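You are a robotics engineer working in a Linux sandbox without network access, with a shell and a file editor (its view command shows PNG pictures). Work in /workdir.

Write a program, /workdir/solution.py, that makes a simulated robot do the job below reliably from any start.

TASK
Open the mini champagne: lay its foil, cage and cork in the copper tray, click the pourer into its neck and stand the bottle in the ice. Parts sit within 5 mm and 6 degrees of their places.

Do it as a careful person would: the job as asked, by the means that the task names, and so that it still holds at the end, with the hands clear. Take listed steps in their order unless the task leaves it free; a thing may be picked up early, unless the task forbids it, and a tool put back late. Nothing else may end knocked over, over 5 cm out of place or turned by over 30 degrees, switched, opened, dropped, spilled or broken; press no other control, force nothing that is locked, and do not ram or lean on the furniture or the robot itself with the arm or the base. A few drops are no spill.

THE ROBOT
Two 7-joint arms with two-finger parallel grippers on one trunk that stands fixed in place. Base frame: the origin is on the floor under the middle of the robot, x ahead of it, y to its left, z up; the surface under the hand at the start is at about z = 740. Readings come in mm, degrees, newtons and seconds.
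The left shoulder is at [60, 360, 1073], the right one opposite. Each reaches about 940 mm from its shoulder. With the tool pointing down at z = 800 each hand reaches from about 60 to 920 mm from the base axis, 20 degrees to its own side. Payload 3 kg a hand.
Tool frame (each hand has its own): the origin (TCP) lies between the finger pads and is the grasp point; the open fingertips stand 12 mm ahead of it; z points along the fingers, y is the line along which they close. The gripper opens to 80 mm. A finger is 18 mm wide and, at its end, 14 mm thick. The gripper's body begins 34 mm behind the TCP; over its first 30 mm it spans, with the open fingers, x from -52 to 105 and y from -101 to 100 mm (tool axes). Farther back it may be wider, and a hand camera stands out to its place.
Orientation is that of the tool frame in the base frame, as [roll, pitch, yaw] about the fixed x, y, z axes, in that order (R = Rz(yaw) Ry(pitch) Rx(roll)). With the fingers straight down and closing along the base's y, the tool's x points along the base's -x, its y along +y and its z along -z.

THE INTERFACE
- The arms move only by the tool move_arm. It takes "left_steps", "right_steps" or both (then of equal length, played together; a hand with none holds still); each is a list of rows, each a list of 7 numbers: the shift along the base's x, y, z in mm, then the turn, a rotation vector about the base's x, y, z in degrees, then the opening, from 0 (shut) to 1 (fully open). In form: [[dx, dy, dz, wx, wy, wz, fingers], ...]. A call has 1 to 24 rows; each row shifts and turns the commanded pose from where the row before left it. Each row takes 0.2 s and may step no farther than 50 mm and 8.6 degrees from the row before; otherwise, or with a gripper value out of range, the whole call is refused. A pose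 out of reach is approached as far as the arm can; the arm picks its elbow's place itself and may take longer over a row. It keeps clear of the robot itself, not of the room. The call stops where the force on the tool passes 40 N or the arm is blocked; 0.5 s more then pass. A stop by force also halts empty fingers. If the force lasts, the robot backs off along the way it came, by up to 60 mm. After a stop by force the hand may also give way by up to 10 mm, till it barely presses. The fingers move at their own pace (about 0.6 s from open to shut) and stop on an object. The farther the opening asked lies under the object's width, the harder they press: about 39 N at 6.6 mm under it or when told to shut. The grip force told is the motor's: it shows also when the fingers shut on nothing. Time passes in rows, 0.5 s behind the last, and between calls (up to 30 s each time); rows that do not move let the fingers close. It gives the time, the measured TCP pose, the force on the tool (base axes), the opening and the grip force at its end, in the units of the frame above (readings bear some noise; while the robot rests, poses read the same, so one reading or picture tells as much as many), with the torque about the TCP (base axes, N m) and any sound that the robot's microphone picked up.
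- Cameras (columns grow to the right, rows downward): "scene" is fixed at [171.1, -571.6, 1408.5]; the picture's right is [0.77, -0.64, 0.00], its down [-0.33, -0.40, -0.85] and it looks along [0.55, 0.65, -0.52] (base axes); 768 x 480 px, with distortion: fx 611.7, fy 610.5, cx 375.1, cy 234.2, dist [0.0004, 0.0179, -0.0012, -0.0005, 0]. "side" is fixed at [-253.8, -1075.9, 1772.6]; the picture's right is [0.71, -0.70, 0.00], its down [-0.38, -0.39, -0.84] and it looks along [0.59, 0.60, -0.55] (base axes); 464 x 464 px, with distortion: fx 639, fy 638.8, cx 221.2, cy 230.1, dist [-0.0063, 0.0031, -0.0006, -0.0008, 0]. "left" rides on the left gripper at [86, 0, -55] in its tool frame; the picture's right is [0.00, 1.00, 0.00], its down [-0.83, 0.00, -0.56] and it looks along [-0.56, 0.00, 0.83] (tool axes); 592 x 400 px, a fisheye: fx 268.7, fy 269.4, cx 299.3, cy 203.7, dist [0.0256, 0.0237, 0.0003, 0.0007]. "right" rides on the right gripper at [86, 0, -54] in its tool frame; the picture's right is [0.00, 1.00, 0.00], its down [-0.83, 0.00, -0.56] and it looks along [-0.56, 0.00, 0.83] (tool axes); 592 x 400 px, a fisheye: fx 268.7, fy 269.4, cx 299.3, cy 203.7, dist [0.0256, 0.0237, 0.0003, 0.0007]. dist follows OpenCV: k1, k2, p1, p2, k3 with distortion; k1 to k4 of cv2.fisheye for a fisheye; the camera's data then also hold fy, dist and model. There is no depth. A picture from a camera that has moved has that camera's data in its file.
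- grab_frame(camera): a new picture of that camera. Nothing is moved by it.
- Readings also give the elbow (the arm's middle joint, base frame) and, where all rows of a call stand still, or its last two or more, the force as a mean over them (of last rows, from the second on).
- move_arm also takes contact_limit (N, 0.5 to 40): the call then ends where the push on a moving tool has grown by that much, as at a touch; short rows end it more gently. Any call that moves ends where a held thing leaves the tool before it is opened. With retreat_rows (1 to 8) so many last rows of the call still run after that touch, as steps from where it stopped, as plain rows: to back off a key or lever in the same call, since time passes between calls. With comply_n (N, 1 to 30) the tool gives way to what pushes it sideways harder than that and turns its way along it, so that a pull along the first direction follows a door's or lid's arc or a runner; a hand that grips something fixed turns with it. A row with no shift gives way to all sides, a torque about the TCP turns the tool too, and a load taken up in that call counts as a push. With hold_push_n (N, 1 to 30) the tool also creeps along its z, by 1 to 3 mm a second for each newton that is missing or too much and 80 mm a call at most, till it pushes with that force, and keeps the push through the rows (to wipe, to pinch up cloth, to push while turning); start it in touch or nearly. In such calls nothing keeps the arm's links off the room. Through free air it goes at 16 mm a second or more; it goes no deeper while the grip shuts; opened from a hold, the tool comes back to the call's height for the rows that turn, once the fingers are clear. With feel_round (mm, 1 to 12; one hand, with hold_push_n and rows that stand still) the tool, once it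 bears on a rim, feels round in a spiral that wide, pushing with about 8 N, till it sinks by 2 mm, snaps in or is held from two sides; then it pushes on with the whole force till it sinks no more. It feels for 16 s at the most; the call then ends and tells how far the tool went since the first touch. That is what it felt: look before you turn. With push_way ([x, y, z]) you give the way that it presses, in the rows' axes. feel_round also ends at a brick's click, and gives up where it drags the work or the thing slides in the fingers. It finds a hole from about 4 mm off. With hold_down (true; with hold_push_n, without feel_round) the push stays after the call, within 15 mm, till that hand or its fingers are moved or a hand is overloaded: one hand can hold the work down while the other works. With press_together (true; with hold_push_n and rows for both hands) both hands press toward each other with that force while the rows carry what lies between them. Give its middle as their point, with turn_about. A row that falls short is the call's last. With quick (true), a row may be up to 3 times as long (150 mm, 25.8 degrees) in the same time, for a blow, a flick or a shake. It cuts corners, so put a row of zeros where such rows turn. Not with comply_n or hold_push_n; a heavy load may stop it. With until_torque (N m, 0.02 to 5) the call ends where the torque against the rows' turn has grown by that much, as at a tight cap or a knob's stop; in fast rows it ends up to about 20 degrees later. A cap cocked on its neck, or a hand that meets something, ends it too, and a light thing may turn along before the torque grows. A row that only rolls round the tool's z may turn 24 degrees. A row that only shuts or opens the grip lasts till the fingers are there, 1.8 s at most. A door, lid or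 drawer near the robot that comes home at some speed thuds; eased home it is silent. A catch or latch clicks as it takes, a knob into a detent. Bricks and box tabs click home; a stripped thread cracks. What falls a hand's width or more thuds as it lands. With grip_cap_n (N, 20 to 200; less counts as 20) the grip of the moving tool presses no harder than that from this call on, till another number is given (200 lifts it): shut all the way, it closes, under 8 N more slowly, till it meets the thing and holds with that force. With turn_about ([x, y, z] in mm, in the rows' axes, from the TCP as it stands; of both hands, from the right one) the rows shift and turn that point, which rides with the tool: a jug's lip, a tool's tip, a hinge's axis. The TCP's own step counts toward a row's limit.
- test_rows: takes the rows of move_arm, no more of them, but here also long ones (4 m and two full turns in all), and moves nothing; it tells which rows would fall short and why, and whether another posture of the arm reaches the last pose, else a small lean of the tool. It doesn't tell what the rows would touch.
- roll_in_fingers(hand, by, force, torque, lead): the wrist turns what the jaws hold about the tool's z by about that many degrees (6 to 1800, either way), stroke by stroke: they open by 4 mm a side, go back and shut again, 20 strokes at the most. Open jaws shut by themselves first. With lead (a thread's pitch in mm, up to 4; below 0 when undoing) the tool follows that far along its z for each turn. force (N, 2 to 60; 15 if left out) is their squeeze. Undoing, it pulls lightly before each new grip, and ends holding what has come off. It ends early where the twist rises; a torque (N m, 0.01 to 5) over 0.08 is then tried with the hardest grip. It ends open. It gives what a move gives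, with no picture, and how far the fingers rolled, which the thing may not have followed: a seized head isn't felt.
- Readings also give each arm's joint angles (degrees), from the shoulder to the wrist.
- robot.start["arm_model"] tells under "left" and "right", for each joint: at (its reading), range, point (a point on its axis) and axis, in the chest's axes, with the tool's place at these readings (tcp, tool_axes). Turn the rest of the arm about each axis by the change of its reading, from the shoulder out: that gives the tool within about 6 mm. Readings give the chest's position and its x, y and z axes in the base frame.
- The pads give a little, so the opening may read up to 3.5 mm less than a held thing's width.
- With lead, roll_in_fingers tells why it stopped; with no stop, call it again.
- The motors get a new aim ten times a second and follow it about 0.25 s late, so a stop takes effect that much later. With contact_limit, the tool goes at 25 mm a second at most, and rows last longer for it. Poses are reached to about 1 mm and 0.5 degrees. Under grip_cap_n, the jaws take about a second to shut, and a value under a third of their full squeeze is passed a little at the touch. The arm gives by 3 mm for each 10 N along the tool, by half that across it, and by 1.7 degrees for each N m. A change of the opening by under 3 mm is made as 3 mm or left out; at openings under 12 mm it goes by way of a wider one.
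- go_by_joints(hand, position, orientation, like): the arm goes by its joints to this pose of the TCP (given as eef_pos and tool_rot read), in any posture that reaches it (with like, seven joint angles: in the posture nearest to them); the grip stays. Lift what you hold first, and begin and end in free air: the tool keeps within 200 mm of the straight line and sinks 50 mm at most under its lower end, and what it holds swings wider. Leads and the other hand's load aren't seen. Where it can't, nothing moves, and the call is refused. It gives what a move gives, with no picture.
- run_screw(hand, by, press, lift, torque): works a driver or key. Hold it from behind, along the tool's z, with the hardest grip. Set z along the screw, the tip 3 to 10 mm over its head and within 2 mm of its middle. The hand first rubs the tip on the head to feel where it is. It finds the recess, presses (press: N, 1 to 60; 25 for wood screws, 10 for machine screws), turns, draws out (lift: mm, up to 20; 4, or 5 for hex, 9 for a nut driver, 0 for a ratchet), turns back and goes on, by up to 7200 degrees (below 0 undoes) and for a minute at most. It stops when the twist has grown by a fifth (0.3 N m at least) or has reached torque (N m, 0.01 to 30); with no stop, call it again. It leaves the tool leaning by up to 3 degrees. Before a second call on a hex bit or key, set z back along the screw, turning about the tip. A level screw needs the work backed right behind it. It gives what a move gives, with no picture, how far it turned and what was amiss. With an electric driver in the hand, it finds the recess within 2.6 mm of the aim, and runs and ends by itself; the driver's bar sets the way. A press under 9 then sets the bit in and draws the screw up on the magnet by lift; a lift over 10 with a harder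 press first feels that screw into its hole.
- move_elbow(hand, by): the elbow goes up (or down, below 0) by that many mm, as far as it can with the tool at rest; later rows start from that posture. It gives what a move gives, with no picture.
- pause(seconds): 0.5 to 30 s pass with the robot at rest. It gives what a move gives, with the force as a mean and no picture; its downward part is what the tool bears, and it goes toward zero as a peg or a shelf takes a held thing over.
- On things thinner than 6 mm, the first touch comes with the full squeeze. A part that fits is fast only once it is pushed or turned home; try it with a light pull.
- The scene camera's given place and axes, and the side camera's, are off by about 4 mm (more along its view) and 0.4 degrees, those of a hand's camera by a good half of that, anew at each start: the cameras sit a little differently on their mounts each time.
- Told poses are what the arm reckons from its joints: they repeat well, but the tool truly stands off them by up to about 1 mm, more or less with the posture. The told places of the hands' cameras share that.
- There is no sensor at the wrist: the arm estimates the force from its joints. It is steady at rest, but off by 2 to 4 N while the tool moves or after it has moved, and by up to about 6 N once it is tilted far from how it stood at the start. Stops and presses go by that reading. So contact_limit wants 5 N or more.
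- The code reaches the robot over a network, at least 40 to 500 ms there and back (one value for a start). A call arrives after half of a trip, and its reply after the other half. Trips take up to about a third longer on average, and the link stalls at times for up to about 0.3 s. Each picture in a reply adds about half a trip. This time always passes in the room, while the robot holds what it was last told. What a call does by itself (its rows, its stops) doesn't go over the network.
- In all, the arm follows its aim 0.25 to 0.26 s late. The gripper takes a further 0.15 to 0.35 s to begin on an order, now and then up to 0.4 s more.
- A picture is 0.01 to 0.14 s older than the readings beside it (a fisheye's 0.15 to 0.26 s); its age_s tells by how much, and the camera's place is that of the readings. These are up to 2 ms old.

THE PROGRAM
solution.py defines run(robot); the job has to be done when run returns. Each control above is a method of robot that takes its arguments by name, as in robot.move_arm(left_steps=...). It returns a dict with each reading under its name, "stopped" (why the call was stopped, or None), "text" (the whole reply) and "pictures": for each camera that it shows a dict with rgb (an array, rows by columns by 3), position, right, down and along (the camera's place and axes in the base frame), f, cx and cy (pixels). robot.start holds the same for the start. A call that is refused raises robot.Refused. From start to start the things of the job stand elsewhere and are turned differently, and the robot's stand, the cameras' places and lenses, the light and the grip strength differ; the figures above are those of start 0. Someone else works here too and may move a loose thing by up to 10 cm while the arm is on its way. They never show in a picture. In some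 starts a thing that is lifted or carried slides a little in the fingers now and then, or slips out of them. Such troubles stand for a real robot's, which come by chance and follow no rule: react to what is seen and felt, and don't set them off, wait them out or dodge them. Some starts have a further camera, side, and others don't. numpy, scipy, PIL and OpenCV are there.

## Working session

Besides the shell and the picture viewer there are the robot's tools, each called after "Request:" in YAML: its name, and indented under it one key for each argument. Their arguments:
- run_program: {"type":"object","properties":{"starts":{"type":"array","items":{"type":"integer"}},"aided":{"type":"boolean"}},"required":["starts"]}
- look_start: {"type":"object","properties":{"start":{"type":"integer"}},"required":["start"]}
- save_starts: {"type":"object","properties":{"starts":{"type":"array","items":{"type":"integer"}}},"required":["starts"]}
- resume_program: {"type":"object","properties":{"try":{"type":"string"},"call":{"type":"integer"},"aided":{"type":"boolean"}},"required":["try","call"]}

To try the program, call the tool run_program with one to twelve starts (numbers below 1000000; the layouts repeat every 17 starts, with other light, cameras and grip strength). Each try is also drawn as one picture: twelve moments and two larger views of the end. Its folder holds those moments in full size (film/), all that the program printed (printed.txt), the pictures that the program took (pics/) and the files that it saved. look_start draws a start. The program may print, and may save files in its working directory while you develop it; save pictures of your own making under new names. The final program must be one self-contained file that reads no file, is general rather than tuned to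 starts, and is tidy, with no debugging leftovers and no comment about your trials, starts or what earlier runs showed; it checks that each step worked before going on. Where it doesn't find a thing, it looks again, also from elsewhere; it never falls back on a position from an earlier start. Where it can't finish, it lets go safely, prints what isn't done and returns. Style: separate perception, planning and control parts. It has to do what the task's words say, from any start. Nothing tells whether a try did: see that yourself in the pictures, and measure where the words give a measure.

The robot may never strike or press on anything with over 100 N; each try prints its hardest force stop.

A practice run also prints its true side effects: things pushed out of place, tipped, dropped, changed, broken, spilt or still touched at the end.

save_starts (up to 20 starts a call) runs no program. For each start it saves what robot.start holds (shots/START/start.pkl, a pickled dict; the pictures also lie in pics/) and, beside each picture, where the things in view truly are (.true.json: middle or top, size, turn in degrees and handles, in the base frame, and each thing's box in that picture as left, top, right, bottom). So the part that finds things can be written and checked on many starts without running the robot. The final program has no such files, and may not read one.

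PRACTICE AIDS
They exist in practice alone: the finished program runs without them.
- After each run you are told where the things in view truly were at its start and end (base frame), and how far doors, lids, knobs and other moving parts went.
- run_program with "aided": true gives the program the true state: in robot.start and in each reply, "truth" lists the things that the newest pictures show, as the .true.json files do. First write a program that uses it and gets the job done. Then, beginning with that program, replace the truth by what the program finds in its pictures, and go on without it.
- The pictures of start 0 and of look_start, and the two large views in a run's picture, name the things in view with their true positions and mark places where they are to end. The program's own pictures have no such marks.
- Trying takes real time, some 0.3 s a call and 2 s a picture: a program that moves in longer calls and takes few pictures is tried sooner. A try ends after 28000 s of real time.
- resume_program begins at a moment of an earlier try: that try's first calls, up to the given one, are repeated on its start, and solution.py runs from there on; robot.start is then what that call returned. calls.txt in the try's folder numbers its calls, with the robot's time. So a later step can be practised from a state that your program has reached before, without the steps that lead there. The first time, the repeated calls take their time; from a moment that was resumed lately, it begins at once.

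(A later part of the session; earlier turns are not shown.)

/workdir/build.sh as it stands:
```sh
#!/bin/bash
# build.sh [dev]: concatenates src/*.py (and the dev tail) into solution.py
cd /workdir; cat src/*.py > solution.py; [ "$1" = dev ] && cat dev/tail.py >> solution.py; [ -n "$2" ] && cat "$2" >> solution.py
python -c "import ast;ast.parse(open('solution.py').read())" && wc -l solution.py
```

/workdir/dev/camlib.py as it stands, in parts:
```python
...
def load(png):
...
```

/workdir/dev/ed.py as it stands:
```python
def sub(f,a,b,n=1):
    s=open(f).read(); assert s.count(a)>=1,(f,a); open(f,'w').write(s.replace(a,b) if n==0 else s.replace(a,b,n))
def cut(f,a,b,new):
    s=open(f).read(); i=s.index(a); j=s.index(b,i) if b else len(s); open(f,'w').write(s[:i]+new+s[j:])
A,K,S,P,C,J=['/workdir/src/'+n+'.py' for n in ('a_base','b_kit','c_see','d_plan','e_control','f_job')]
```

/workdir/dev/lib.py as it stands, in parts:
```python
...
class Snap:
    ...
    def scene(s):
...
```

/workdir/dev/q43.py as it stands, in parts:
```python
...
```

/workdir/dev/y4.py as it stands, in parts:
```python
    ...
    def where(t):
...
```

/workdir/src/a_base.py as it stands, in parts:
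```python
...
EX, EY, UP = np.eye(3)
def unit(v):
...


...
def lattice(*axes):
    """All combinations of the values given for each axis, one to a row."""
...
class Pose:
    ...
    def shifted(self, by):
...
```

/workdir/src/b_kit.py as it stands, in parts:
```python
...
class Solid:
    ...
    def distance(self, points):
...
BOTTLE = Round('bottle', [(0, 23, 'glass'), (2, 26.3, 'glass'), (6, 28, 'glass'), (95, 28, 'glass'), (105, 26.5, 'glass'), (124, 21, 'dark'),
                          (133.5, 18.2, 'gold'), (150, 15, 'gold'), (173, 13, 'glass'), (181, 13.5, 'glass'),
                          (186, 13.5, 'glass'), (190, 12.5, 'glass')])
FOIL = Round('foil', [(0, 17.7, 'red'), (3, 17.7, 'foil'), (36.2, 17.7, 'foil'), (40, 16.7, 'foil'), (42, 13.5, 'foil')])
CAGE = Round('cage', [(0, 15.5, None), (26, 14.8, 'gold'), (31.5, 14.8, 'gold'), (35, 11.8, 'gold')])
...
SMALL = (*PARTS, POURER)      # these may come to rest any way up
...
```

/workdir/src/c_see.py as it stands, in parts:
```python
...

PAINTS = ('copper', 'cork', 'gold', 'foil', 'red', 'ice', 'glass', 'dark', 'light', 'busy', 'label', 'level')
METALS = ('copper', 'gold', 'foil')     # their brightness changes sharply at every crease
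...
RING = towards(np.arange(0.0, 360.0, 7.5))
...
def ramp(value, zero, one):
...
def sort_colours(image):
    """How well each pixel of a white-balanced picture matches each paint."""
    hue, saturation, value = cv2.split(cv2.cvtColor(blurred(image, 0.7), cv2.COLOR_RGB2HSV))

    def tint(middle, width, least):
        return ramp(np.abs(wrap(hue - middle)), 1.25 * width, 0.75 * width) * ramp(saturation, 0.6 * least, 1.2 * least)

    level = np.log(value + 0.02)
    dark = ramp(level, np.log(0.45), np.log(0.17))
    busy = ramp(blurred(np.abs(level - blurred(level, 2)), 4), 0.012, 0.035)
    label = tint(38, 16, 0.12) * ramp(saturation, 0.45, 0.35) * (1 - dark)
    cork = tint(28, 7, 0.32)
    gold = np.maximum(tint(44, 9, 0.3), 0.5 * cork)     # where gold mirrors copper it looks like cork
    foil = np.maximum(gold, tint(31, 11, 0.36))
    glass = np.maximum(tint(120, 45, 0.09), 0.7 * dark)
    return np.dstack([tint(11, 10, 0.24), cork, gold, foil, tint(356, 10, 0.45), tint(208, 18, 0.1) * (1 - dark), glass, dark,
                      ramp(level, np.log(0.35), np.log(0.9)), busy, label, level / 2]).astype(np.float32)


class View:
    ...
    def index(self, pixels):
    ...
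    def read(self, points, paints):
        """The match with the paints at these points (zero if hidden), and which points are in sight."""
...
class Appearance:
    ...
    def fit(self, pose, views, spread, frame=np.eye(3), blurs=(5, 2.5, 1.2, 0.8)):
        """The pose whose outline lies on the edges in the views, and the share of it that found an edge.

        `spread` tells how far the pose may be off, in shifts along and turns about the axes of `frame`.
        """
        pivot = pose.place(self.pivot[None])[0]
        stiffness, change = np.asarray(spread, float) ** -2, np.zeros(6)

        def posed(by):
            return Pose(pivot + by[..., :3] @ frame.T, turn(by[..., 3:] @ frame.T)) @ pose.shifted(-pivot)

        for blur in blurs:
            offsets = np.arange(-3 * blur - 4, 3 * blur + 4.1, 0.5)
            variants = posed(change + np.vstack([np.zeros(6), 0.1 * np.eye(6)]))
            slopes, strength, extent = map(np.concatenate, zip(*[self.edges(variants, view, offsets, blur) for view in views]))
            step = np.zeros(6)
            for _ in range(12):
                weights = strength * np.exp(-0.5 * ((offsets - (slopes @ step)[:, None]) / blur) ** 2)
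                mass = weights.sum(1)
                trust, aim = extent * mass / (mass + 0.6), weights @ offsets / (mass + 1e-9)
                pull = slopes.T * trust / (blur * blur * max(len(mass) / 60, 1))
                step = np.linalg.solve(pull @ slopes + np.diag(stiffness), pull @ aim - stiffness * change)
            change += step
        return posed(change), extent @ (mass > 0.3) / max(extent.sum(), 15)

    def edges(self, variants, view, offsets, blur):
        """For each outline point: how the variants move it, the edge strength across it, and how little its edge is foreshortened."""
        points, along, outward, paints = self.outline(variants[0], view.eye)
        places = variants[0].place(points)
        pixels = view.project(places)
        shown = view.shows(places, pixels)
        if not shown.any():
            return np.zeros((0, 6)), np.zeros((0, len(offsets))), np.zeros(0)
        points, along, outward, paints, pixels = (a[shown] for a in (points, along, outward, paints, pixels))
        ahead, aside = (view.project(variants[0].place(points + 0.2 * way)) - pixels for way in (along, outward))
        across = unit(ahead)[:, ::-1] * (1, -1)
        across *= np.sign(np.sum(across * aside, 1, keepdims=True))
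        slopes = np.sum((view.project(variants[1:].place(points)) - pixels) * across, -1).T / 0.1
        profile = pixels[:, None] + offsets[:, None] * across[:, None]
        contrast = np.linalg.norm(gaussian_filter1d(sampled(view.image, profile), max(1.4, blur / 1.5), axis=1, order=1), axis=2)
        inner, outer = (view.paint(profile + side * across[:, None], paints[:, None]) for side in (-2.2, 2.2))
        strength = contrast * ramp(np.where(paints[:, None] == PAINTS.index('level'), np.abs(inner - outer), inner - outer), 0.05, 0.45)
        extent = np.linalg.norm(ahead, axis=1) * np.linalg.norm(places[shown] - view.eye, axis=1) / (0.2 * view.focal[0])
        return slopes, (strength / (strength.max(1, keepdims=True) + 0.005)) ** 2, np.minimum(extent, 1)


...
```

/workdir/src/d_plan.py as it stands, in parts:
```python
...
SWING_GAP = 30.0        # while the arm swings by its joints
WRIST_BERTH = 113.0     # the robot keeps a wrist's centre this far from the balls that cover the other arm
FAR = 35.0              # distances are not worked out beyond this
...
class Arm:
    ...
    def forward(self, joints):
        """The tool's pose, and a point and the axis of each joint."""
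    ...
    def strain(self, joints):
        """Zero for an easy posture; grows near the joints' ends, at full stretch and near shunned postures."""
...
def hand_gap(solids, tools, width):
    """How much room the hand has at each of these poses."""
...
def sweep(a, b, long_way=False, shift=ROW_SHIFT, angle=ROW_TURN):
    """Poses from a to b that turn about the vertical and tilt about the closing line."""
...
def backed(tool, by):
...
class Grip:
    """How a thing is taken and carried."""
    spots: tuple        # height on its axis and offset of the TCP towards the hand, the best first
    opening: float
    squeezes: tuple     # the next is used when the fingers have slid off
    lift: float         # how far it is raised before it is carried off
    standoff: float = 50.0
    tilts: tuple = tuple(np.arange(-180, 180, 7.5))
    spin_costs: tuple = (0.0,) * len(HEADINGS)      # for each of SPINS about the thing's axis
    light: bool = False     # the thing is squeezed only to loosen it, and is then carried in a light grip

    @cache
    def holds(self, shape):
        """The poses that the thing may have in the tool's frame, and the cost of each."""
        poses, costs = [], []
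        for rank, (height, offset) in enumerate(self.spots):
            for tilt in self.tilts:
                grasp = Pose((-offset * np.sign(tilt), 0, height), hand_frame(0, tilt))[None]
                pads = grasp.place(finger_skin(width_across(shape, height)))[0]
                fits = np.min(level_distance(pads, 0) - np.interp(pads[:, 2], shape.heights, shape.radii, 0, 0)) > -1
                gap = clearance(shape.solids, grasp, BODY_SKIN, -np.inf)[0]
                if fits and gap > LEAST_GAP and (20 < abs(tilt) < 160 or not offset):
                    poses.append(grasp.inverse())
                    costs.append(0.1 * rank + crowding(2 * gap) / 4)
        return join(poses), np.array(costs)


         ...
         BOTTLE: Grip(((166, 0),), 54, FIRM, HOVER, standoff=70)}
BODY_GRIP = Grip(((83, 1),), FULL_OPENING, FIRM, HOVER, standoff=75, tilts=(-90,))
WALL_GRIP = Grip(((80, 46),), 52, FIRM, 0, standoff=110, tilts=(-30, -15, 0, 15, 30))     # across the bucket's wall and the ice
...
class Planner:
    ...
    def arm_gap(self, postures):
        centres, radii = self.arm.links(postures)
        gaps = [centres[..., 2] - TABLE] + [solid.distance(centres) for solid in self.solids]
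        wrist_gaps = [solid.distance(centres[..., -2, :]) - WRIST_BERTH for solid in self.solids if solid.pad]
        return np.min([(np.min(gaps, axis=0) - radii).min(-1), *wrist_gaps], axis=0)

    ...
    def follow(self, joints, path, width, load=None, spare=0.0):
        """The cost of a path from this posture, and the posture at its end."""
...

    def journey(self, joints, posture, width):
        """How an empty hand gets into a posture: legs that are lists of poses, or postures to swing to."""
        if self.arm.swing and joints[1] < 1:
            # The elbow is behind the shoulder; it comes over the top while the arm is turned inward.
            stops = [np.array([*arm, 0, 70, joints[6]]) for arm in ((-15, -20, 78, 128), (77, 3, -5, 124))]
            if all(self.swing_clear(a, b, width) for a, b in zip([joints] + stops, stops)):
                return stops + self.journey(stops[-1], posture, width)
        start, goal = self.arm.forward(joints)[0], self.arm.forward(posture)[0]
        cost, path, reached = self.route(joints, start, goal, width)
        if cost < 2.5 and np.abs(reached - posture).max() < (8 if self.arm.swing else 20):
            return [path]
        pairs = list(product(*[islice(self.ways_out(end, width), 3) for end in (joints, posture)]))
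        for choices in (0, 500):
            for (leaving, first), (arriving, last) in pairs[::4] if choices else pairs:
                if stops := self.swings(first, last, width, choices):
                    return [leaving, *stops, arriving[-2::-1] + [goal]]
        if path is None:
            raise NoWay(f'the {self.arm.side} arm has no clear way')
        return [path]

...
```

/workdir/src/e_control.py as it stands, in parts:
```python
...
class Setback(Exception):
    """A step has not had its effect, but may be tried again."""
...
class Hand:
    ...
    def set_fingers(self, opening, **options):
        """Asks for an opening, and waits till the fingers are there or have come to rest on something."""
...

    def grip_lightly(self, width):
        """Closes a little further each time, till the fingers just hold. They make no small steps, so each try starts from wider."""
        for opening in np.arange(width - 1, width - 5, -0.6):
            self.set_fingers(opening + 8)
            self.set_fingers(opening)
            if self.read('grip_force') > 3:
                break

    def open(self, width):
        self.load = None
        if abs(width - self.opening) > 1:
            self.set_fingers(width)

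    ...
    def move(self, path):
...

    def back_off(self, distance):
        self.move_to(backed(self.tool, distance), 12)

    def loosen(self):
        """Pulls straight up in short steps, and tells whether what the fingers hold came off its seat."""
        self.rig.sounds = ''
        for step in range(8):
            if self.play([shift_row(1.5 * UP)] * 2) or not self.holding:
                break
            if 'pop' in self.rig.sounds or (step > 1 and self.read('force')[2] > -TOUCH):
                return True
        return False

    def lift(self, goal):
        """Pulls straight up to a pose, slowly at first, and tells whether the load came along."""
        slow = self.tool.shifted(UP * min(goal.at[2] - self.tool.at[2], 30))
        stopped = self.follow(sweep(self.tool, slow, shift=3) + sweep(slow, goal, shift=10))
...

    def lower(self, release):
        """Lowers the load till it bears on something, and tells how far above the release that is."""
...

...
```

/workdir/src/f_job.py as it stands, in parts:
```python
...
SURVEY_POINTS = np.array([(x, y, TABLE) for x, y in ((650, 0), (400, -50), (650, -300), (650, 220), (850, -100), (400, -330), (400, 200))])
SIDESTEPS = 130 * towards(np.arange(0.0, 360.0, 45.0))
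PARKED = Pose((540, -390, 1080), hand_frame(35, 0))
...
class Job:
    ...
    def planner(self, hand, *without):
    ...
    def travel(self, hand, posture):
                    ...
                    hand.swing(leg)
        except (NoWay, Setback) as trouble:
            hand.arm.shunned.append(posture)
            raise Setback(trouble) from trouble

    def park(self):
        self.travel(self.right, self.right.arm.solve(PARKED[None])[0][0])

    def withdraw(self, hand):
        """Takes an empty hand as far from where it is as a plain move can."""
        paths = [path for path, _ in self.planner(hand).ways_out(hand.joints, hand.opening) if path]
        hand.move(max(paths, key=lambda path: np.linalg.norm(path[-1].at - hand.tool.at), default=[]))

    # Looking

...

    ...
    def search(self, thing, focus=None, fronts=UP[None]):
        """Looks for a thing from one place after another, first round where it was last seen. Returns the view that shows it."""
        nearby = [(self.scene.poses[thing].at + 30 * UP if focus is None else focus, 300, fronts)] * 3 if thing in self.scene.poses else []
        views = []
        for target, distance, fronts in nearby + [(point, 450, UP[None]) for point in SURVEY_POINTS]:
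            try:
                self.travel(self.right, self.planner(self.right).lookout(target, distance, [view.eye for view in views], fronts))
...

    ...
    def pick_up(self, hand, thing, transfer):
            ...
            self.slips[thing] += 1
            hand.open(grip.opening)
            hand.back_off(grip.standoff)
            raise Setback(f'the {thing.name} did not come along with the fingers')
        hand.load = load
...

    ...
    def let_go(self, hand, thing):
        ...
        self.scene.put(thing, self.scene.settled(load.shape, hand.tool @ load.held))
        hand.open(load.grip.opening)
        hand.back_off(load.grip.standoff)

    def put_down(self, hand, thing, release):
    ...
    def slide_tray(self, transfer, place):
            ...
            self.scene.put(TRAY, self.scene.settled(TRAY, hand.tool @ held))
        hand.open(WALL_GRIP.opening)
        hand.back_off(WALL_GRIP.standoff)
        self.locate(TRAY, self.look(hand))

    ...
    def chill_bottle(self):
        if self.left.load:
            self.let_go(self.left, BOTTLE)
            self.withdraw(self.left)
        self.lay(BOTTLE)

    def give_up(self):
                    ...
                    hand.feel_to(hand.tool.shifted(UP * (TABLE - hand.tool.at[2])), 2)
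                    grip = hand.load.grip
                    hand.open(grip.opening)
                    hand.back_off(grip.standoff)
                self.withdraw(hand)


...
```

View /tmp/a.png

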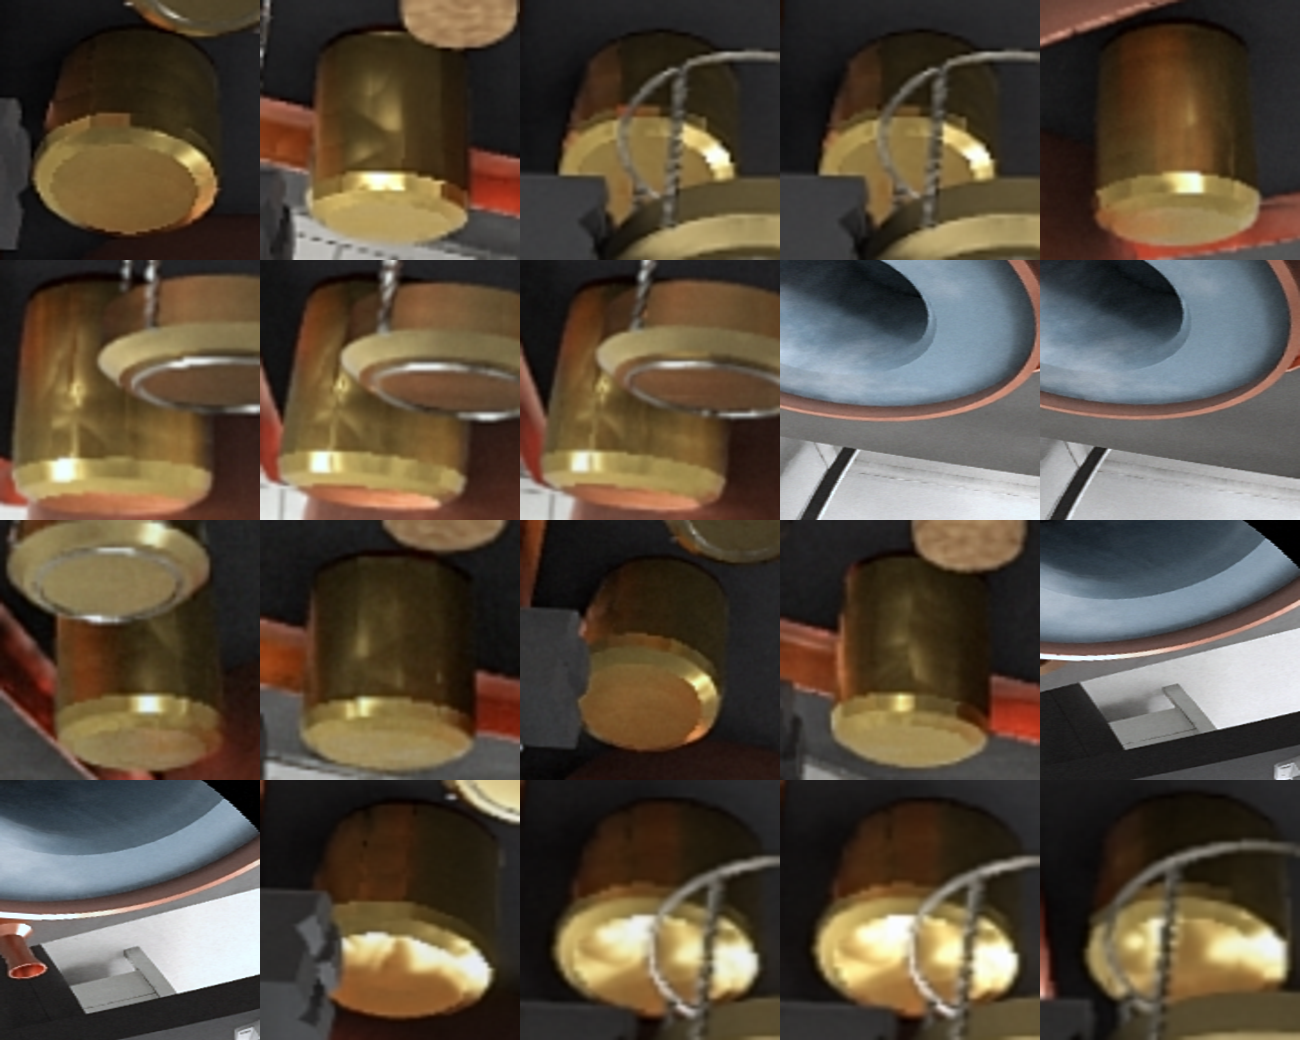

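```bash
cd /workdir/dev && export OMP_NUM_THREADS=1 OPENBLAS_NUM_THREADS=1 && python q24.py | tail -n 12 > /tmp/before.txt; cat > /tmp/e.py <<'EOF'
from ed import *
sub(K,"[(0, 17.7, 'red'), (3, 17.7, 'foil'), (36.2","[(0, 17.7, 'foil'), (36.2")
sub(S,"'foil', 'red', 'ice'","'foil', 'ice'")
sub(S," tint(356, 10, 0.45),","")
# light grip
cut(C,"    def grip_lightly","    def open(",'''    def grip_lightly(self, width):
        """Seeks the opening at which the fingers just hold. They make no small steps, so each try starts from wider."""
        opening = width - 0.6
        for _ in range(10):
            self.set_fingers(opening + 8)
            self.set_fingers(opening)
            force = self.read('grip_force')
            if 2 < force < 7.5:
                break
            opening += 0.3 if force > 2 else -0.4

''')
cut(C,"        slow = self.tool.shifted(UP * min(goal","    def lower(",'''        for _ in range(3):      # a light grip may be told as lost while it still holds
            slow = self.tool.shifted(UP * min(goal.at[2] - self.tool.at[2], 30))
            stopped = self.follow(sweep(self.tool, slow, shift=3) + sweep(slow, goal, shift=10))
            free = self.holding and self.read('force')[2] > -15
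            if not (stopped and free):
                return free
        return False

''')
cut(C,"    def back_off","    def loosen",'''    def leave(self, grip):
        """Opens, and backs off from what the fingers held."""
        self.open(grip.opening)
        raised = self.tool.shifted(grip.slide_off * UP)
        self.move(sweep(self.tool, raised, shift=6) + sweep(raised, backed(self.tool, grip.standoff), shift=12))

''')
sub(P,"""in a light grip

""","""in a light grip
    slide_off: float = 0.0  # how far the open fingers rise before they back off, lest a pad that clings drag the thing along

""")
sub(P,"standoff=75, tilts=(-90,))","standoff=75, tilts=(-90,), slide_off=35)")
sub(J,"""            hand.open(grip.opening)
            hand.back_off(grip.standoff)
            raise""","""            hand.leave(grip)
            raise""")
sub(J,"""        hand.open(load.grip.opening)
        hand.back_off(load.grip.standoff)
""","""        hand.leave(load.grip)
""")
sub(J,"""        hand.open(WALL_GRIP.opening)
        hand.back_off(WALL_GRIP.standoff)
""","""        hand.leave(WALL_GRIP)
""")
sub(J,"""                    grip = hand.load.grip
                    hand.open(grip.opening)
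                    hand.back_off(grip.standoff)
""","""                    hand.leave(hand.load.grip)
""")
# guard and retreat
sub(P,"WRIST_BERTH = 113.0     # the robot keeps a wrist's centre this far from the balls that cover the other arm","BERTHS = 113.0, 78.0    # the robot keeps the centres of a wrist and a flange this far from the balls that cover the other arm")
sub(P,"""        wrist_gaps = [solid.distance(centres[..., -2, :]) - WRIST_BERTH for solid in self.solids if solid.pad]
        return np.min([(np.min(gaps, axis=0) - radii).min(-1), *wrist_gaps], axis=0)""","""        berths = [(solid.distance(centres[..., -2:, :]) - BERTHS).min(-1) for solid in self.solids if solid.pad]
        return np.min([(np.min(gaps, axis=0) - radii).min(-1), *berths], axis=0)""")
sub(P,"    def journey(",'''    def retreat(self, joints, width):
        """The short straight path that takes an empty hand into the freest air."""
        tool, best = self.arm.forward(joints)[0], (-np.inf, [])
        for way in unit(lattice(*[(-1, 0, 1)] * 3)):
            path = sweep(tool, tool.shifted(80 * way))
            cost, posture = self.follow(joints, path, width)
            if cost < np.inf:
                room = min(self.arm_gap(posture), 80) + 2 * hand_gap(self.solids, tool.shifted(80 * way)[None], width)[0]
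                best = max(best, (room / 40 - cost - self.arm.strain(posture), path), key=lambda choice: choice[0])
        return best[1]

    def journey(''')
cut(J,"        except (NoWay, Setback) as trouble:\n            hand.arm.shunned","    def park",'''        except (NoWay, Setback) as trouble:
            hand.arm.shunned.append(posture)
            with suppress(Setback):
                self.withdraw(hand)
            raise Setback(trouble) from trouble

''')
cut(J,"    def withdraw","    # Looking",'''    def withdraw(self, hand):
        hand.move(self.planner(hand).retreat(hand.joints, hand.opening))

''')
sub(J,"""            self.let_go(self.left, BOTTLE)
            self.withdraw(self.left)
""","""            self.let_go(self.left, BOTTLE)
            self.withdraw(self.left)
""")
EOF
PYTHONPATH=. python /tmp/e.py; python q24.py | tail -n 12 > /tmp/after.txt; cat /tmp/before.txt; echo; cat /tmp/after.txt; (python q29.py 0 & python q29.py 1; wait); python - <<'EOF'
import pickle,collections
o=pickle.load(open('/tmp/o0.pkl','rb'))+pickle.load(open('/tmp/o1.pkl','rb'))
print(collections.Counter((x[3],x[4]) for x in o))
for x in o:
    if x[4]!='good': print(x)
EOF
```

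```text
foil 0 17 part [0.5 0.5 0. ] [0.9 1.2 0.5] tray [-0.   0.6 -0.2] [1.1 1.2 0.5]
foil 20 21 part [-0.3 -0.2  0. ] [1.1 1.  0.5] tray [-0.6 -0.  -0.8] [0.9 1.  0.4]
foil 40 44 part [-0.9 -0.6  0. ] [1.1 0.7 0.3] tray [-0.8 -0.3 -1. ] [0.7 1.  0.5]
foil 55 16 part [ 0.3 -0.8 -0.4] [3.1 0.7 0.5] tray [-0.7 -0.6 -0.9] [0.7 0.8 0.5]
cage 0 2 part [-1.5 -1.   1.4] [0.3 0.1 0. ] tray [-1.6 -0.9 -0.6] [0.  0.  0.1]
cage 20 26 part [-1.2 -0.2  1. ] [1.2 0.8 0.3] tray [-1.  -0.3 -0.9] [1.1 1.3 0.6]
cage 40 31 part [-0.7 -0.7  0.6] [1.2 0.8 0.2] tray [-0.8 -0.2 -1.1] [0.6 0.7 0.4]
cage 55 15 part [-0.3 -0.7  0.3] [0.9 0.7 0.2] tray [-0.8 -0.6 -0.7] [0.9 0.8 0.3]
cork 0 9 part [ 0.2 -0.6  0. ] [1.3 0.9 0. ] tray [ 0.1 -0.2 -0. ] [1.1 1.2 0.4]
cork 20 32 part [-1.2 -0.6 -0. ] [0.9 0.6 0.1] tray [-0.9 -0.  -1. ] [0.7 0.6 0.3]
cork 40 15 part [-0.9 -0.3  0. ] [1.4 0.3 0.1] tray [-1.2  0.2 -1. ] [0.8 0.4 0.5]
cork 55 4 part [-0.8 -0.5  0. ] [0.7 0.5 0.3] tray [-0.6 -1.2 -0.6] [0.2 1.5 0.3]

foil 0 17 part [0.5 0.6 0. ] [0.9 1.2 0.5] tray [-0.   0.6 -0.2] [1.1 1.2 0.5]
foil 20 21 part [-0.3 -0.2  0. ] [1.1 1.  0.5] tray [-0.6 -0.  -0.8] [0.9 1.  0.4]
foil 40 44 part [-0.9 -0.6  0. ] [1.1 0.7 0.3] tray [-0.8 -0.3 -1. ] [0.7 1.  0.5]
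foil 55 16 part [ 0.2 -0.8 -0.4] [3.1 0.7 0.5] tray [-0.7 -0.6 -0.9] [0.7 0.8 0.5]
cage 0 2 part [-1.5 -1.   1.4] [0.3 0.1 0. ] tray [-1.6 -0.9 -0.6] [0.  0.  0.1]
cage 20 26 part [-1.2 -0.2  1. ] [1.2 0.8 0.3] tray [-1.  -0.3 -0.9] [1.1 1.3 0.6]
cage 40 31 part [-0.7 -0.7  0.6] [1.2 0.8 0.2] tray [-0.8 -0.2 -1.1] [0.6 0.7 0.4]
cage 55 15 part [-0.3 -0.7  0.3] [0.9 0.7 0.2] tray [-0.8 -0.6 -0.7] [0.9 0.8 0.3]
cork 0 9 part [ 0.2 -0.6  0. ] [1.3 0.9 0. ] tray [ 0.1 -0.2 -0. ] [1.1 1.2 0.4]
cork 20 32 part [-1.2 -0.6 -0. ] [0.9 0.6 0.1] tray [-0.9 -0.  -1. ] [0.7 0.6 0.3]
cork 40 15 part [-0.9 -0.3  0. ] [1.4 0.3 0.1] tray [-1.2  0.2 -1. ] [0.8 0.4 0.5]
cork 55 4 part [-0.8 -0.5  0. ] [0.7 0.5 0.3] tray [-0.6 -1.2 -0.6] [0.2 1.5 0.3]
Counter({('cork', 'good'): 55, ('foil', 'wrong'): 45, ('cage', 'missed'): 25, ('cage', 'good'): 20, ('cage', 'wrong'): 11, ('foil', 'good'): 6, ('foil', 'missed'): 5, ('foil', 'false'): 2, ('cage', 'false'): 1, ('cork', 'wrong'): 1})
((40, 110), 19, 22, 'foil', 'wrong', np.float64(10.3), np.float64(1.0), [(1.0, 0.84, 0.99), (-1.0, 0.73, 0.97), (0.3, 0.53, 0.98)])
((40, 110), 19, 24, 'foil', 'missed', -1, np.float64(1.0), [(1.0, 0.82, 0.97), (-1.0, 0.98, 1.0), (-0.2, 0.68, 0.86)])
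((40, 110), 19, 24, 'foil', 'false', array([ 777., -640.,  758.]), 0, [(1.0, 0.43, 0.5), (-1.0, 0.56, 0.56), (0.2, 0.52, 0.69)])
((40, 110), 17, 19, 'foil', 'missed', -1, np.float64(1.0), [(1.0, 0.73, 0.92), (-1.0, 0.6, 0.88), (0.1, 0.54, 0.97)])
((40, 110), 18, 22, 'foil', 'wrong', np.float64(2.3), np.float64(1.0), [(1.0, 0.71, 0.99), (-1.0, 0.81, 0.97), (0.2, 0.65, 0.56)])
((40, 110), 21, 30, 'cage', 'wrong', np.float64(5.6), np.float64(1.0), [(1.0, 0.75, 0.8), (-1.0, 0.5, 0.44), (0.1, 0.82, 0.82)])
((40, 110), 21, 24, 'cage', 'wrong', np.float64(4.3), np.float64(1.0), [(1.0, 0.76, 0.77), (-1.0, 0.4, 0.45), (0.1, 0.84, 0.81)])
((40, 110), 17, 30, 'cage', 'missed', -1, np.float64(1.0), [(1.0, 0.76, 0.75), (-1.0, 0.5, 0.44), (0.0, 0.95, 0.96)])
((40, 110), 17, 24, 'cage', 'missed', -1, np.float64(1.0), [(1.0, 0.58, 0.66), (-1.0, 0.46, 0.46), (0.0, 0.86, 0.93)])
((40, 113), 22, 31, 'foil', 'wrong', np.float64(1.6), np.float64(1.0), [(1.0, 0.73, 0.91), (-1.0, 0.9, 0.97), (0.1, 0.42, 0.91)])
((40, 113), 18, 31, 'foil', 'missed', -1, np.float64(1.0), [(1.0, 0.76, 0.98), (-1.0, 1.0, 1.0), (0.0, 0.76, 0.96)])
((40, 113), 19, 31, 'foil', 'wrong', np.float64(0.8), np.float64(1.0), [(1.0, 0.77, 0.98), (-1.0, 0.9, 1.0), (0.0, 0.45, 0.91)])
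((40, 113), 25, 30, 'foil', 'wrong', np.float64(1.2), np.float64(1.0), [(1.0, 0.76, 0.89), (-1.0, 0.86, 0.86), (-0.0, 0.5, 0.82)])
((40, 113), 25, 30, 'cage', 'missed', -1, np.float64(1.0), [(1.0, 0.82, 0.99), (-1.0, 0.98, 0.89), (-0.1, 0.4, 0.8)])
((40, 113), 18, 22, 'cage', 'missed', -1, np.float64(1.0), [(1.0, 0.76, 0.79), (0.0, 0.19, 0.89)])
((40, 113), 22, 25, 'cage', 'missed', -1, np.float64(1.0), [(1.0, 0.82, 0.99), (-1.0, 0.98, 0.89), (-0.1, 0.4, 0.8)])
((40, 113), 18, 31, 'cage', 'missed', -1, np.float64(1.0), [(1.0, 0.81, 0.99), (-1.0, 0.98, 0.82), (0.0, 0.95, 0.93)])
((40, 116), 24, 28, 'foil', 'missed', -1, np.float64(1.0), [(1.0, 0.67, 0.88), (-1.0, 0.84, 0.94), (-0.1, 0.58, 0.94)])
((40, 116), 28, 39, 'foil', 'wrong', np.float64(3.5), np.float64(1.0), [(1.0, 0.73, 0.95), (-1.0, 0.78, 0.98), (0.3, 0.58, 0.82)])
((40, 116), 38, 39, 'foil', 'wrong', np.float64(2.9), np.float64(1.0), [(1.0, 0.77, 0.94), (-1.0, 0.87, 0.93), (0.3, 0.58, 0.82)])
((40, 116), 28, 38, 'foil', 'wrong', np.float64(2.0), np.float64(1.0), [(1.0, 0.76, 0.89), (-1.0, 0.84, 0.91), (-0.1, 0.22, 0.74)])
((40, 116), 24, 28, 'cage', 'missed', -1, np.float64(1.0), [(1.0, 0.81, 0.86), (-0.0, 0.45, 0.69)])
((40, 119), 39, 42, 'foil', 'wrong', np.float64(2.1), np.float64(1.0), [(1.0, 0.69, 0.91), (-1.0, 0.77, 0.95), (0.1, 0.59, 0.88)])
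((40, 119), 38, 39, 'foil', 'wrong', np.float64(2.1), np.float64(1.0), [(1.0, 0.69, 0.94), (-1.0, 0.77, 0.95), (0.2, 0.61, 0.82)])
((40, 119), 24, 37, 'foil', 'wrong', np.float64(0.8), np.float64(1.0), [(1.0, 0.81, 0.89), (-1.0, 0.8, 0.91), (0.0, 0.39, 0.7)])
((40, 119), 20, 24, 'cage', 'missed', -1, np.float64(1.0), [(1.0, 0.76, 0.8), (-1.0, 0.55, 0.12), (-0.0, 0.33, 0.91)])
((40, 119), 20, 37, 'cage', 'missed', -1, np.float64(1.0), [(1.0, 0.67, 0.9), (-0.1, 0.83, 0.84)])
((40, 121), 18, 29, 'foil', 'wrong', np.float64(2.2), np.float64(1.0), [(1.0, 0.73, 0.97), (-1.0, 0.86, 0.89), (0.0, 0.52, 0.88)])
((40, 121), 20, 28, 'foil', 'wrong', np.float64(0.2), np.float64(1.0), [(1.0, 0.82, 0.91), (-1.0, 0.94, 0.94), (-0.1, 0.53, 0.8)])
((40, 121), 23, 28, 'foil', 'wrong', np.float64(0.5), np.float64(1.0), [(1.0, 0.84, 0.9), (-1.0, 0.93, 0.95), (-0.1, 0.77, 0.95)])
((40, 121), 18, 20, 'foil', 'wrong', np.float64(6.4), np.float64(1.0), [(1.0, 0.71, 0.94), (-1.0, 0.75, 0.96), (-0.0, 0.63, 0.79)])
((40, 121), 21, 23, 'cage', 'missed', -1, np.float64(1.0), [(1.0, 0.8, 1.0), (-1.0, 0.97, 0.87), (-0.1, 0.29, 0.95)])
((40, 121), 28, 29, 'cage', 'wrong', np.float64(4.3), np.float64(1.0), [(1.0, 0.78, 0.92), (-0.0, 0.92, 0.97)])
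((40, 121), 21, 29, 'cage', 'wrong', np.float64(4.1), np.float64(1.0), [(1.0, 0.77, 0.85), (0.0, 0.93, 0.81)])
((48, 112), 20, 24, 'foil', 'wrong', np.float64(0.8), np.float64(1.0), [(1.0, 0.69, 0.97), (-1.0, 0.77, 0.91), (0.0, 0.6, 0.93)])
((48, 112), 22, 24, 'foil', 'wrong', np.float64(9.4), np.float64(1.0), [(1.0, 0.82, 0.92), (-1.0, 0.94, 0.96), (-0.1, 0.55, 0.86)])
((48, 112), 22, 39, 'foil', 'wrong', np.float64(2.5), np.float64(1.0), [(1.0, 0.86, 0.92), (-1.0, 0.99, 0.96), (-0.0, 0.62, 0.91)])
((48, 112), 22, 38, 'foil', 'wrong', np.float64(1.9), np.float64(1.0), [(1.0, 0.86, 0.89), (-1.0, 0.94, 0.93), (-0.3, 0.57, 0.81)])
((48, 112), 22, 39, 'cage', 'missed', -1, np.float64(1.0), [(1.0, 0.74, 0.62), (-1.0, 0.69, 0.59), (-0.1, 1.0, 0.66)])
((48, 112), 22, 39, 'cage', 'false', array([ 772., -564.,  740.]), 0, [(1.0, 0.55, 0.61), (-1.0, 0.69, 0.59), (-0.1, 0.52, 0.61)])
((48, 112), 27, 38, 'cage', 'wrong', np.float64(5.2), np.float64(1.0), [(1.0, 0.67, 0.86), (-1.0, 0.52, 0.52), (0.0, 0.84, 0.97)])
((48, 118), 11, 13, 'foil', 'wrong', np.float64(2.1), np.float64(1.0), [(1.0, 0.9, 0.91), (-1.0, 0.95, 0.86), (0.1, 0.51, 0.86)])
((48, 118), 12, 13, 'foil', 'wrong', np.float64(1.4), np.float64(1.0), [(1.0, 0.86, 0.91), (-1.0, 0.95, 0.92), (-0.2, 0.74, 0.75)])
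((48, 118), 28, 37, 'foil', 'wrong', np.float64(3.7), np.float64(1.0), [(1.0, 0.79, 0.82), (-1.0, 0.75, 0.93), (-0.3, 0.65, 0.66)])
((48, 118), 28, 31, 'cage', 'missed', -1, np.float64(1.0), [(1.0, 0.78, 1.0), (-1.0, 1.0, 0.8), (-0.1, 0.26, 0.77)])
((48, 118), 29, 36, 'cage', 'missed', -1, np.float64(1.0), [(1.0, 0.94, 0.98), (-1.0, 0.98, 0.91), (0.0, 0.28, 0.38)])
((48, 118), 29, 32, 'cage', 'missed', -1, np.float64(1.0), [(1.0, 0.94, 0.98), (-1.0, 0.97, 0.41), (0.0, 0.28, 0.6)])
((48, 125), 24, 25, 'foil', 'wrong', np.float64(5.2), np.float64(1.0), [(1.0, 0.78, 0.98), (-1.0, 0.92, 0.97), (-0.2, 0.59, 0.86)])
((48, 125), 29, 30, 'foil', 'wrong', np.float64(1.7), np.float64(1.0), [(1.0, 0.77, 0.89), (-1.0, 0.89, 0.91), (0.0, 0.5, 0.88)])
((48, 125), 9, 10, 'foil', 'wrong', np.float64(0.2), np.float64(1.0), [(1.0, 0.65, 0.92), (-1.0, 0.71, 0.91), (0.0, 0.49, 0.83)])
((48, 125), 24, 29, 'foil', 'wrong', np.float64(1.8), np.float64(1.0), [(1.0, 0.79, 0.89), (-1.0, 0.89, 0.87), (0.0, 0.49, 0.88)])
((48, 125), 21, 30, 'cage', 'missed', -1, np.float64(1.0), [(1.0, 0.3, 0.47), (-1.0, 0.77, 0.54), (-0.0, 0.63, 0.7)])
((48, 125), 21, 24, 'cage', 'missed', -1, np.float64(1.0), [(1.0, 0.4, 0.48), (-1.0, 0.77, 0.53), (-0.0, 0.64, 0.69)])
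((40, 112), 20, 30, 'foil', 'wrong', np.float64(1.5), np.float64(1.0), [(1.0, 0.72, 0.91), (-1.0, 0.77, 0.94), (-0.2, 0.41, 0.74)])
((40, 112), 32, 45, 'foil', 'wrong', np.float64(2.3), np.float64(1.0), [(1.0, 0.61, 0.78), (-1.0, 0.79, 0.87), (0.1, 0.3, 0.58)])
((40, 112), 32, 45, 'foil', 'false', array([ 788., -218.,  740.]), 0, [(1.0, 0.51, 0.83), (-1.0, 0.38, 0.78), (-0.1, 0.4, 0.75)])
((40, 112), 50, 55, 'foil', 'wrong', np.float64(0.9), np.float64(1.0), [(1.0, 0.83, 0.9), (-1.0, 0.98, 0.94), (-0.1, 0.66, 0.76)])
((40, 112), 20, 26, 'foil', 'wrong', np.float64(1.2), np.float64(1.0), [(1.0, 0.7, 0.89), (-1.0, 0.84, 0.92), (-0.1, 0.56, 0.87)])
((40, 112), 23, 46, 'cage', 'missed', -1, np.float64(1.0), [(1.0, 0.37, 0.64), (-1.0, 0.49, 0.57), (-0.2, 0.43, 0.16)])
((40, 112), 20, 24, 'cage', 'wrong', np.float64(20.3), np.float64(1.0), [(1.0, 0.74, 0.64), (-1.0, 0.73, 0.49), (0.0, 0.77, 0.63)])
((40, 112), 29, 51, 'cage', 'wrong', np.float64(3.0), np.float64(1.0), [(1.0, 0.74, 0.88), (-1.0, 0.47, 0.49), (-0.1, 0.97, 0.86)])
((40, 112), 51, 55, 'cage', 'wrong', np.float64(5.6), np.float64(1.0), [(1.0, 0.7, 0.79), (-1.0, 0.72, 0.51), (0.0, 0.84, 0.78)])
((40, 114), 40, 41, 'foil', 'wrong', np.float64(0.3), np.float64(1.0), [(1.0, 0.85, 0.9), (-1.0, 0.92, 0.91), (-0.2, 0.48, 0.83)])
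((40, 114), 27, 40, 'foil', 'wrong', np.float64(0.6), np.float64(1.0), [(1.0, 0.8, 0.96), (-1.0, 0.91, 0.91), (-0.5, 0.63, 0.79)])
((40, 114), 27, 33, 'foil', 'wrong', np.float64(3.7), np.float64(1.0), [(1.0, 0.73, 0.96), (-1.0, 0.87, 0.97), (-0.1, 0.55, 0.78)])
((40, 114), 30, 41, 'foil', 'wrong', np.float64(0.5), np.float64(1.0), [(1.0, 0.78, 0.89), (-1.0, 0.87, 0.88), (0.1, 0.35, 0.87)])
((40, 114), 25, 27, 'cage', 'missed', -1, np.float64(1.0), [(1.0, 0.65, 0.67), (-1.0, 0.8, 0.7), (0.1, 0.69, 0.63)])
((40, 114), 27, 33, 'cage', 'wrong', np.float64(1.6), np.float64(1.0), [(1.0, 0.75, 0.82), (-1.0, 0.72, 0.5), (0.2, 0.84, 0.77)])
((40, 114), 33, 40, 'cage', 'wrong', np.float64(1.9), np.float64(1.0), [(1.0, 0.75, 0.81), (0.0, 0.9, 0.85)])
((40, 114), 30, 40, 'cage', 'wrong', np.float64(2.0), np.float64(1.0), [(1.0, 0.77, 0.85), (-0.1, 0.83, 0.89)])
((40, 117), 20, 21, 'foil', 'wrong', np.float64(0.6), np.float64(1.0), [(1.0, 0.65, 0.92), (-1.0, 0.67, 1.0), (0.2, 0.39, 0.85)])
((40, 117), 20, 28, 'foil', 'wrong', np.float64(0.5), np.float64(1.0), [(1.0, 0.72, 0.96), (-1.0, 0.75, 1.0), (-0.2, 0.6, 0.82)])
((40, 117), 17, 28, 'foil', 'wrong', np.float64(1.4), np.float64(1.0), [(1.0, 0.74, 0.99), (-1.0, 0.82, 0.96), (-0.0, 0.41, 0.82)])
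((40, 120), 18, 24, 'foil', 'wrong', np.float64(2.5), np.float64(1.0), [(1.0, 0.78, 0.95), (-1.0, 0.87, 0.99), (0.1, 0.63, 0.68)])
((40, 120), 21, 24, 'foil', 'wrong', np.float64(1.9), np.float64(1.0), [(1.0, 0.75, 0.97), (-1.0, 0.83, 0.97), (-0.3, 0.59, 0.86)])
((40, 120), 17, 18, 'foil', 'missed', -1, np.float64(1.0), [(1.0, 0.77, 0.96), (-1.0, 0.87, 0.93), (-0.1, 0.68, 0.94)])
((40, 120), 18, 46, 'foil', 'wrong', np.float64(3.0), np.float64(1.0), [(1.0, 0.79, 0.98), (-1.0, 0.94, 0.98), (0.1, 0.59, 0.61)])
((40, 120), 21, 46, 'cage', 'missed', -1, np.float64(1.0), [(1.0, 0.76, 0.96), (-1.0, 0.9, 0.8), (-0.1, 0.34, 0.86)])
((40, 120), 18, 46, 'cage', 'missed', -1, np.float64(1.0), [(1.0, 0.76, 0.96), (-1.0, 0.9, 0.8), (-0.1, 0.34, 0.86)])
((48, 113), 28, 32, 'foil', 'wrong', np.float64(0.8), np.float64(1.0), [(1.0, 0.8, 1.0), (-1.0, 0.96, 0.99), (-0.1, 0.47, 0.84)])
((48, 113), 32, 50, 'foil', 'wrong', np.float64(0.7), np.float64(1.0), [(1.0, 0.76, 0.9), (-1.0, 0.87, 0.93), (-0.2, 0.46, 0.64)])
((48, 113), 50, 51, 'foil', 'wrong', np.float64(0.7), np.float64(1.0), [(1.0, 0.75, 0.88), (-1.0, 0.86, 0.95), (-0.2, 0.49, 0.59)])
((48, 113), 26, 51, 'foil', 'wrong', np.float64(1.0), np.float64(1.0), [(1.0, 0.77, 0.99), (-1.0, 0.92, 1.0), (-0.0, 0.48, 0.85)])
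((48, 113), 23, 25, 'cage', 'missed', -1, np.float64(1.0), [(1.0, 0.58, -0.15), (-1.0, 0.32, 0.83), (-0.2, 0.56, 0.1)])
((48, 113), 25, 28, 'cage', 'missed', -1, np.float64(1.0), [(1.0, 0.74, 0.83), (-1.0, 0.32, 0.83), (-0.1, 0.54, 0.59)])
((48, 113), 25, 51, 'cage', 'missed', -1, np.float64(1.0), [(1.0, 0.76, 0.99), (-1.0, 0.87, 0.76), (-0.1, 0.21, 0.85)])
((48, 122), 36, 38, 'foil', 'wrong', np.float64(2.8), np.float64(1.0), [(1.0, 0.69, 0.81), (-1.0, 0.72, 0.98), (0.1, 0.43, 0.89)])
((48, 122), 32, 36, 'cage', 'missed', -1, np.float64(1.0), [(1.0, 0.32, 0.46), (-1.0, 0.54, 0.56), (0.0, 0.53, 0.64)])
((48, 122), 25, 31, 'cage', 'missed', -1, np.float64(1.0), [(1.0, 0.38, 0.5), (-1.0, 0.44, 0.5), (-0.1, 0.69, 0.7)])
((48, 122), 31, 38, 'cork', 'wrong', np.float64(1.3), np.float64(-1.0), [(1.0, 0.57, 0.74), (-1.0, 0.72, 0.73), (-0.2, 0.62, 0.76)])
```

```bash
cd /workdir/dev && export OMP_NUM_THREADS=1 OPENBLAS_NUM_THREADS=1 && cat > /tmp/e.py <<'EOF'
from ed import *
sub(S,"slopes, strength, extent = map(","slopes, strength, extent, crease = map(")
sub(S,"        return posed(change), extent @ (mass > 0.3) / max(extent.sum(), 15)","        return posed(change), extent @ (mass > 0.3) / max(extent @ (1 - 0.55 * crease), 15)    # creases often do not show")
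sub(S,'''"""For each outline point: how the variants move it, the edge strength across it, and how little its edge is foreshortened."""''','''"""For each outline point: how the variants move it, the edge strength across it, its length in the picture, and whether it is a crease."""''')
sub(S,"np.zeros((0, len(offsets))), np.zeros(0)","np.zeros((0, len(offsets))), np.zeros(0), np.zeros(0)")
sub(S,"""        strength = contrast * ramp(np.where(paints[:, None] == PAINTS.index('level'), np.abs""","""        crease = paints == PAINTS.index('level')
        strength = contrast * ramp(np.where(crease[:, None], np.abs""")
sub(S,"** 2, np.minimum(extent, 1)","** 2, np.minimum(extent, 1), crease")
EOF
PYTHONPATH=. python /tmp/e.py; python q43.py;  (python q29.py 0 & python q29.py 1; wait); cat > q29s.py <<'EOF'
import pickle,collections
o=pickle.load(open('/tmp/o0.pkl','rb'))+pickle.load(open('/tmp/o1.pkl','rb'))
print(collections.Counter((x[3],x[4]) for x in o))
for x in [x for x in o if x[4] in ('wrong','false')][:14]: print(*x)
EOF
python q29s.py
```

```text
   [ 898.23 -157.84  740.27] [0. 0. 1.] 1.11 0.92 [0.87, 0.98]
   [ 897.28 -159.17  781.77] [-0.  0. -1.] 1.05 0.96 [0.93, 0.98]
   [ 909.05 -140.18  760.81] [-0.53 -0.84 -0.15] 0.67 0.91 [0.88, 0.95]
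True
[ 831.97 -187.41 1070.26]
[ 810.91 -315.48 1041.2 ]
   [ 897.37 -157.95  740.53] [-0. -0.  1.] 1.1 0.95 [0.92, 0.98]
   [ 897.35 -158.86  781.87] [-0. -0. -1.] 1.0 0.94 [0.9, 0.98]
   [ 889.1  -175.02  753.67] [0.43 0.88 0.19] 0.73 0.87 [0.89, 0.85]
True
[ 894.52 -154.96 1066.26]
[ 851.59 -276.57 1037.6 ]
Counter({('cork', 'good'): 55, ('foil', 'good'): 45, ('cage', 'good'): 25, ('cage', 'missed'): 25, ('foil', 'wrong'): 6, ('cage', 'wrong'): 6, ('foil', 'missed'): 5, ('foil', 'false'): 3, ('cage', 'false'): 1, ('cork', 'wrong'): 1})
(40, 110) 19 22 foil wrong 10.3 1.0 [(1.0, 0.91, 0.99), (-1.0, 0.73, 0.97), (0.3, 0.98, 0.98)]
(40, 110) 19 24 foil false [ 777. -640.  758.] 0 [(1.0, 0.53, 0.5), (-1.0, 0.72, 0.56), (0.2, 0.7, 0.69)]
(40, 113) 22 31 foil wrong 1.6 1.0 [(1.0, 1.08, 0.91), (-1.0, 1.1, 0.97), (0.1, 0.55, 0.91)]
(40, 121) 28 29 cage wrong 4.3 1.0 [(1.0, 1.08, 0.92), (-0.0, 1.08, 0.97)]
(40, 121) 21 29 cage wrong 4.1 1.0 [(1.0, 1.03, 0.85), (0.0, 1.07, 0.81)]
(48, 112) 22 39 foil wrong 2.5 1.0 [(1.0, 1.24, 0.92), (-1.0, 1.15, 0.96), (-0.0, 0.82, 0.91)]
(48, 112) 22 39 cage false [ 772. -564.  740.] 0 [(1.0, 0.7, 0.61), (-1.0, 0.81, 0.59), (-0.1, 0.67, 0.61)]
(48, 112) 27 38 cage wrong 5.2 1.0 [(1.0, 0.94, 0.86), (-1.0, 0.61, 0.52), (0.0, 1.0, 0.97)]
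(40, 112) 32 45 foil wrong 2.3 1.0 [(1.0, 0.85, 0.78), (-1.0, 0.94, 0.87), (0.1, 0.4, 0.58)]
(40, 112) 32 45 foil false [ 788. -218.  740.] 0 [(1.0, 0.72, 0.83), (-1.0, 0.46, 0.78), (-0.1, 0.44, 0.75)]
(40, 112) 50 55 foil false [ 806. -618.  758.] 0 [(1.0, 0.5, 0.63), (-1.0, 0.53, 0.65), (0.1, 0.55, 0.67)]
(40, 112) 20 26 foil wrong 1.2 1.0 [(1.0, 1.0, 0.89), (-1.0, 1.0, 0.92), (-0.1, 0.75, 0.87)]
(40, 112) 20 24 cage wrong 20.3 1.0 [(1.0, 0.95, 0.64), (-1.0, 0.73, 0.49), (0.0, 0.88, 0.63)]
(40, 112) 29 51 cage wrong 3.0 1.0 [(1.0, 1.03, 0.88), (-1.0, 0.55, 0.49), (-0.1, 1.09, 0.86)]
```

```bash
cd /workdir/dev && cat > /tmp/e.py <<'EOF'
from ed import *
sub(J,"""        nearby = [(self.scene.poses[thing].at + 30 * UP if focus is None else focus, 300, fronts)] * 3 if thing in self.scene.poses else []
        views = []
        for target, distance, fronts in nearby + [(point, 450, UP[None]) for point in SURVEY_POINTS]:
""","""        outlooks, views = [(point, 450, UP[None]) for point in SURVEY_POINTS], []
        if thing in self.scene.poses:
            focus = self.scene.poses[thing].at + 30 * UP if focus is None else focus
            outlooks[:0] = [(focus, 230, ASLANT) if thing in SMALL else (focus, 300, fronts)] * 3
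        for target, distance, fronts in outlooks:
""")
sub(J,"SIDESTEPS = ","ASLANT = unit(RING + 1.7 * UP)\nSIDESTEPS = ")
EOF
PYTHONPATH=. python /tmp/e.py; cd .. && ./build.sh dev
```

```text
2362 solution.py
```

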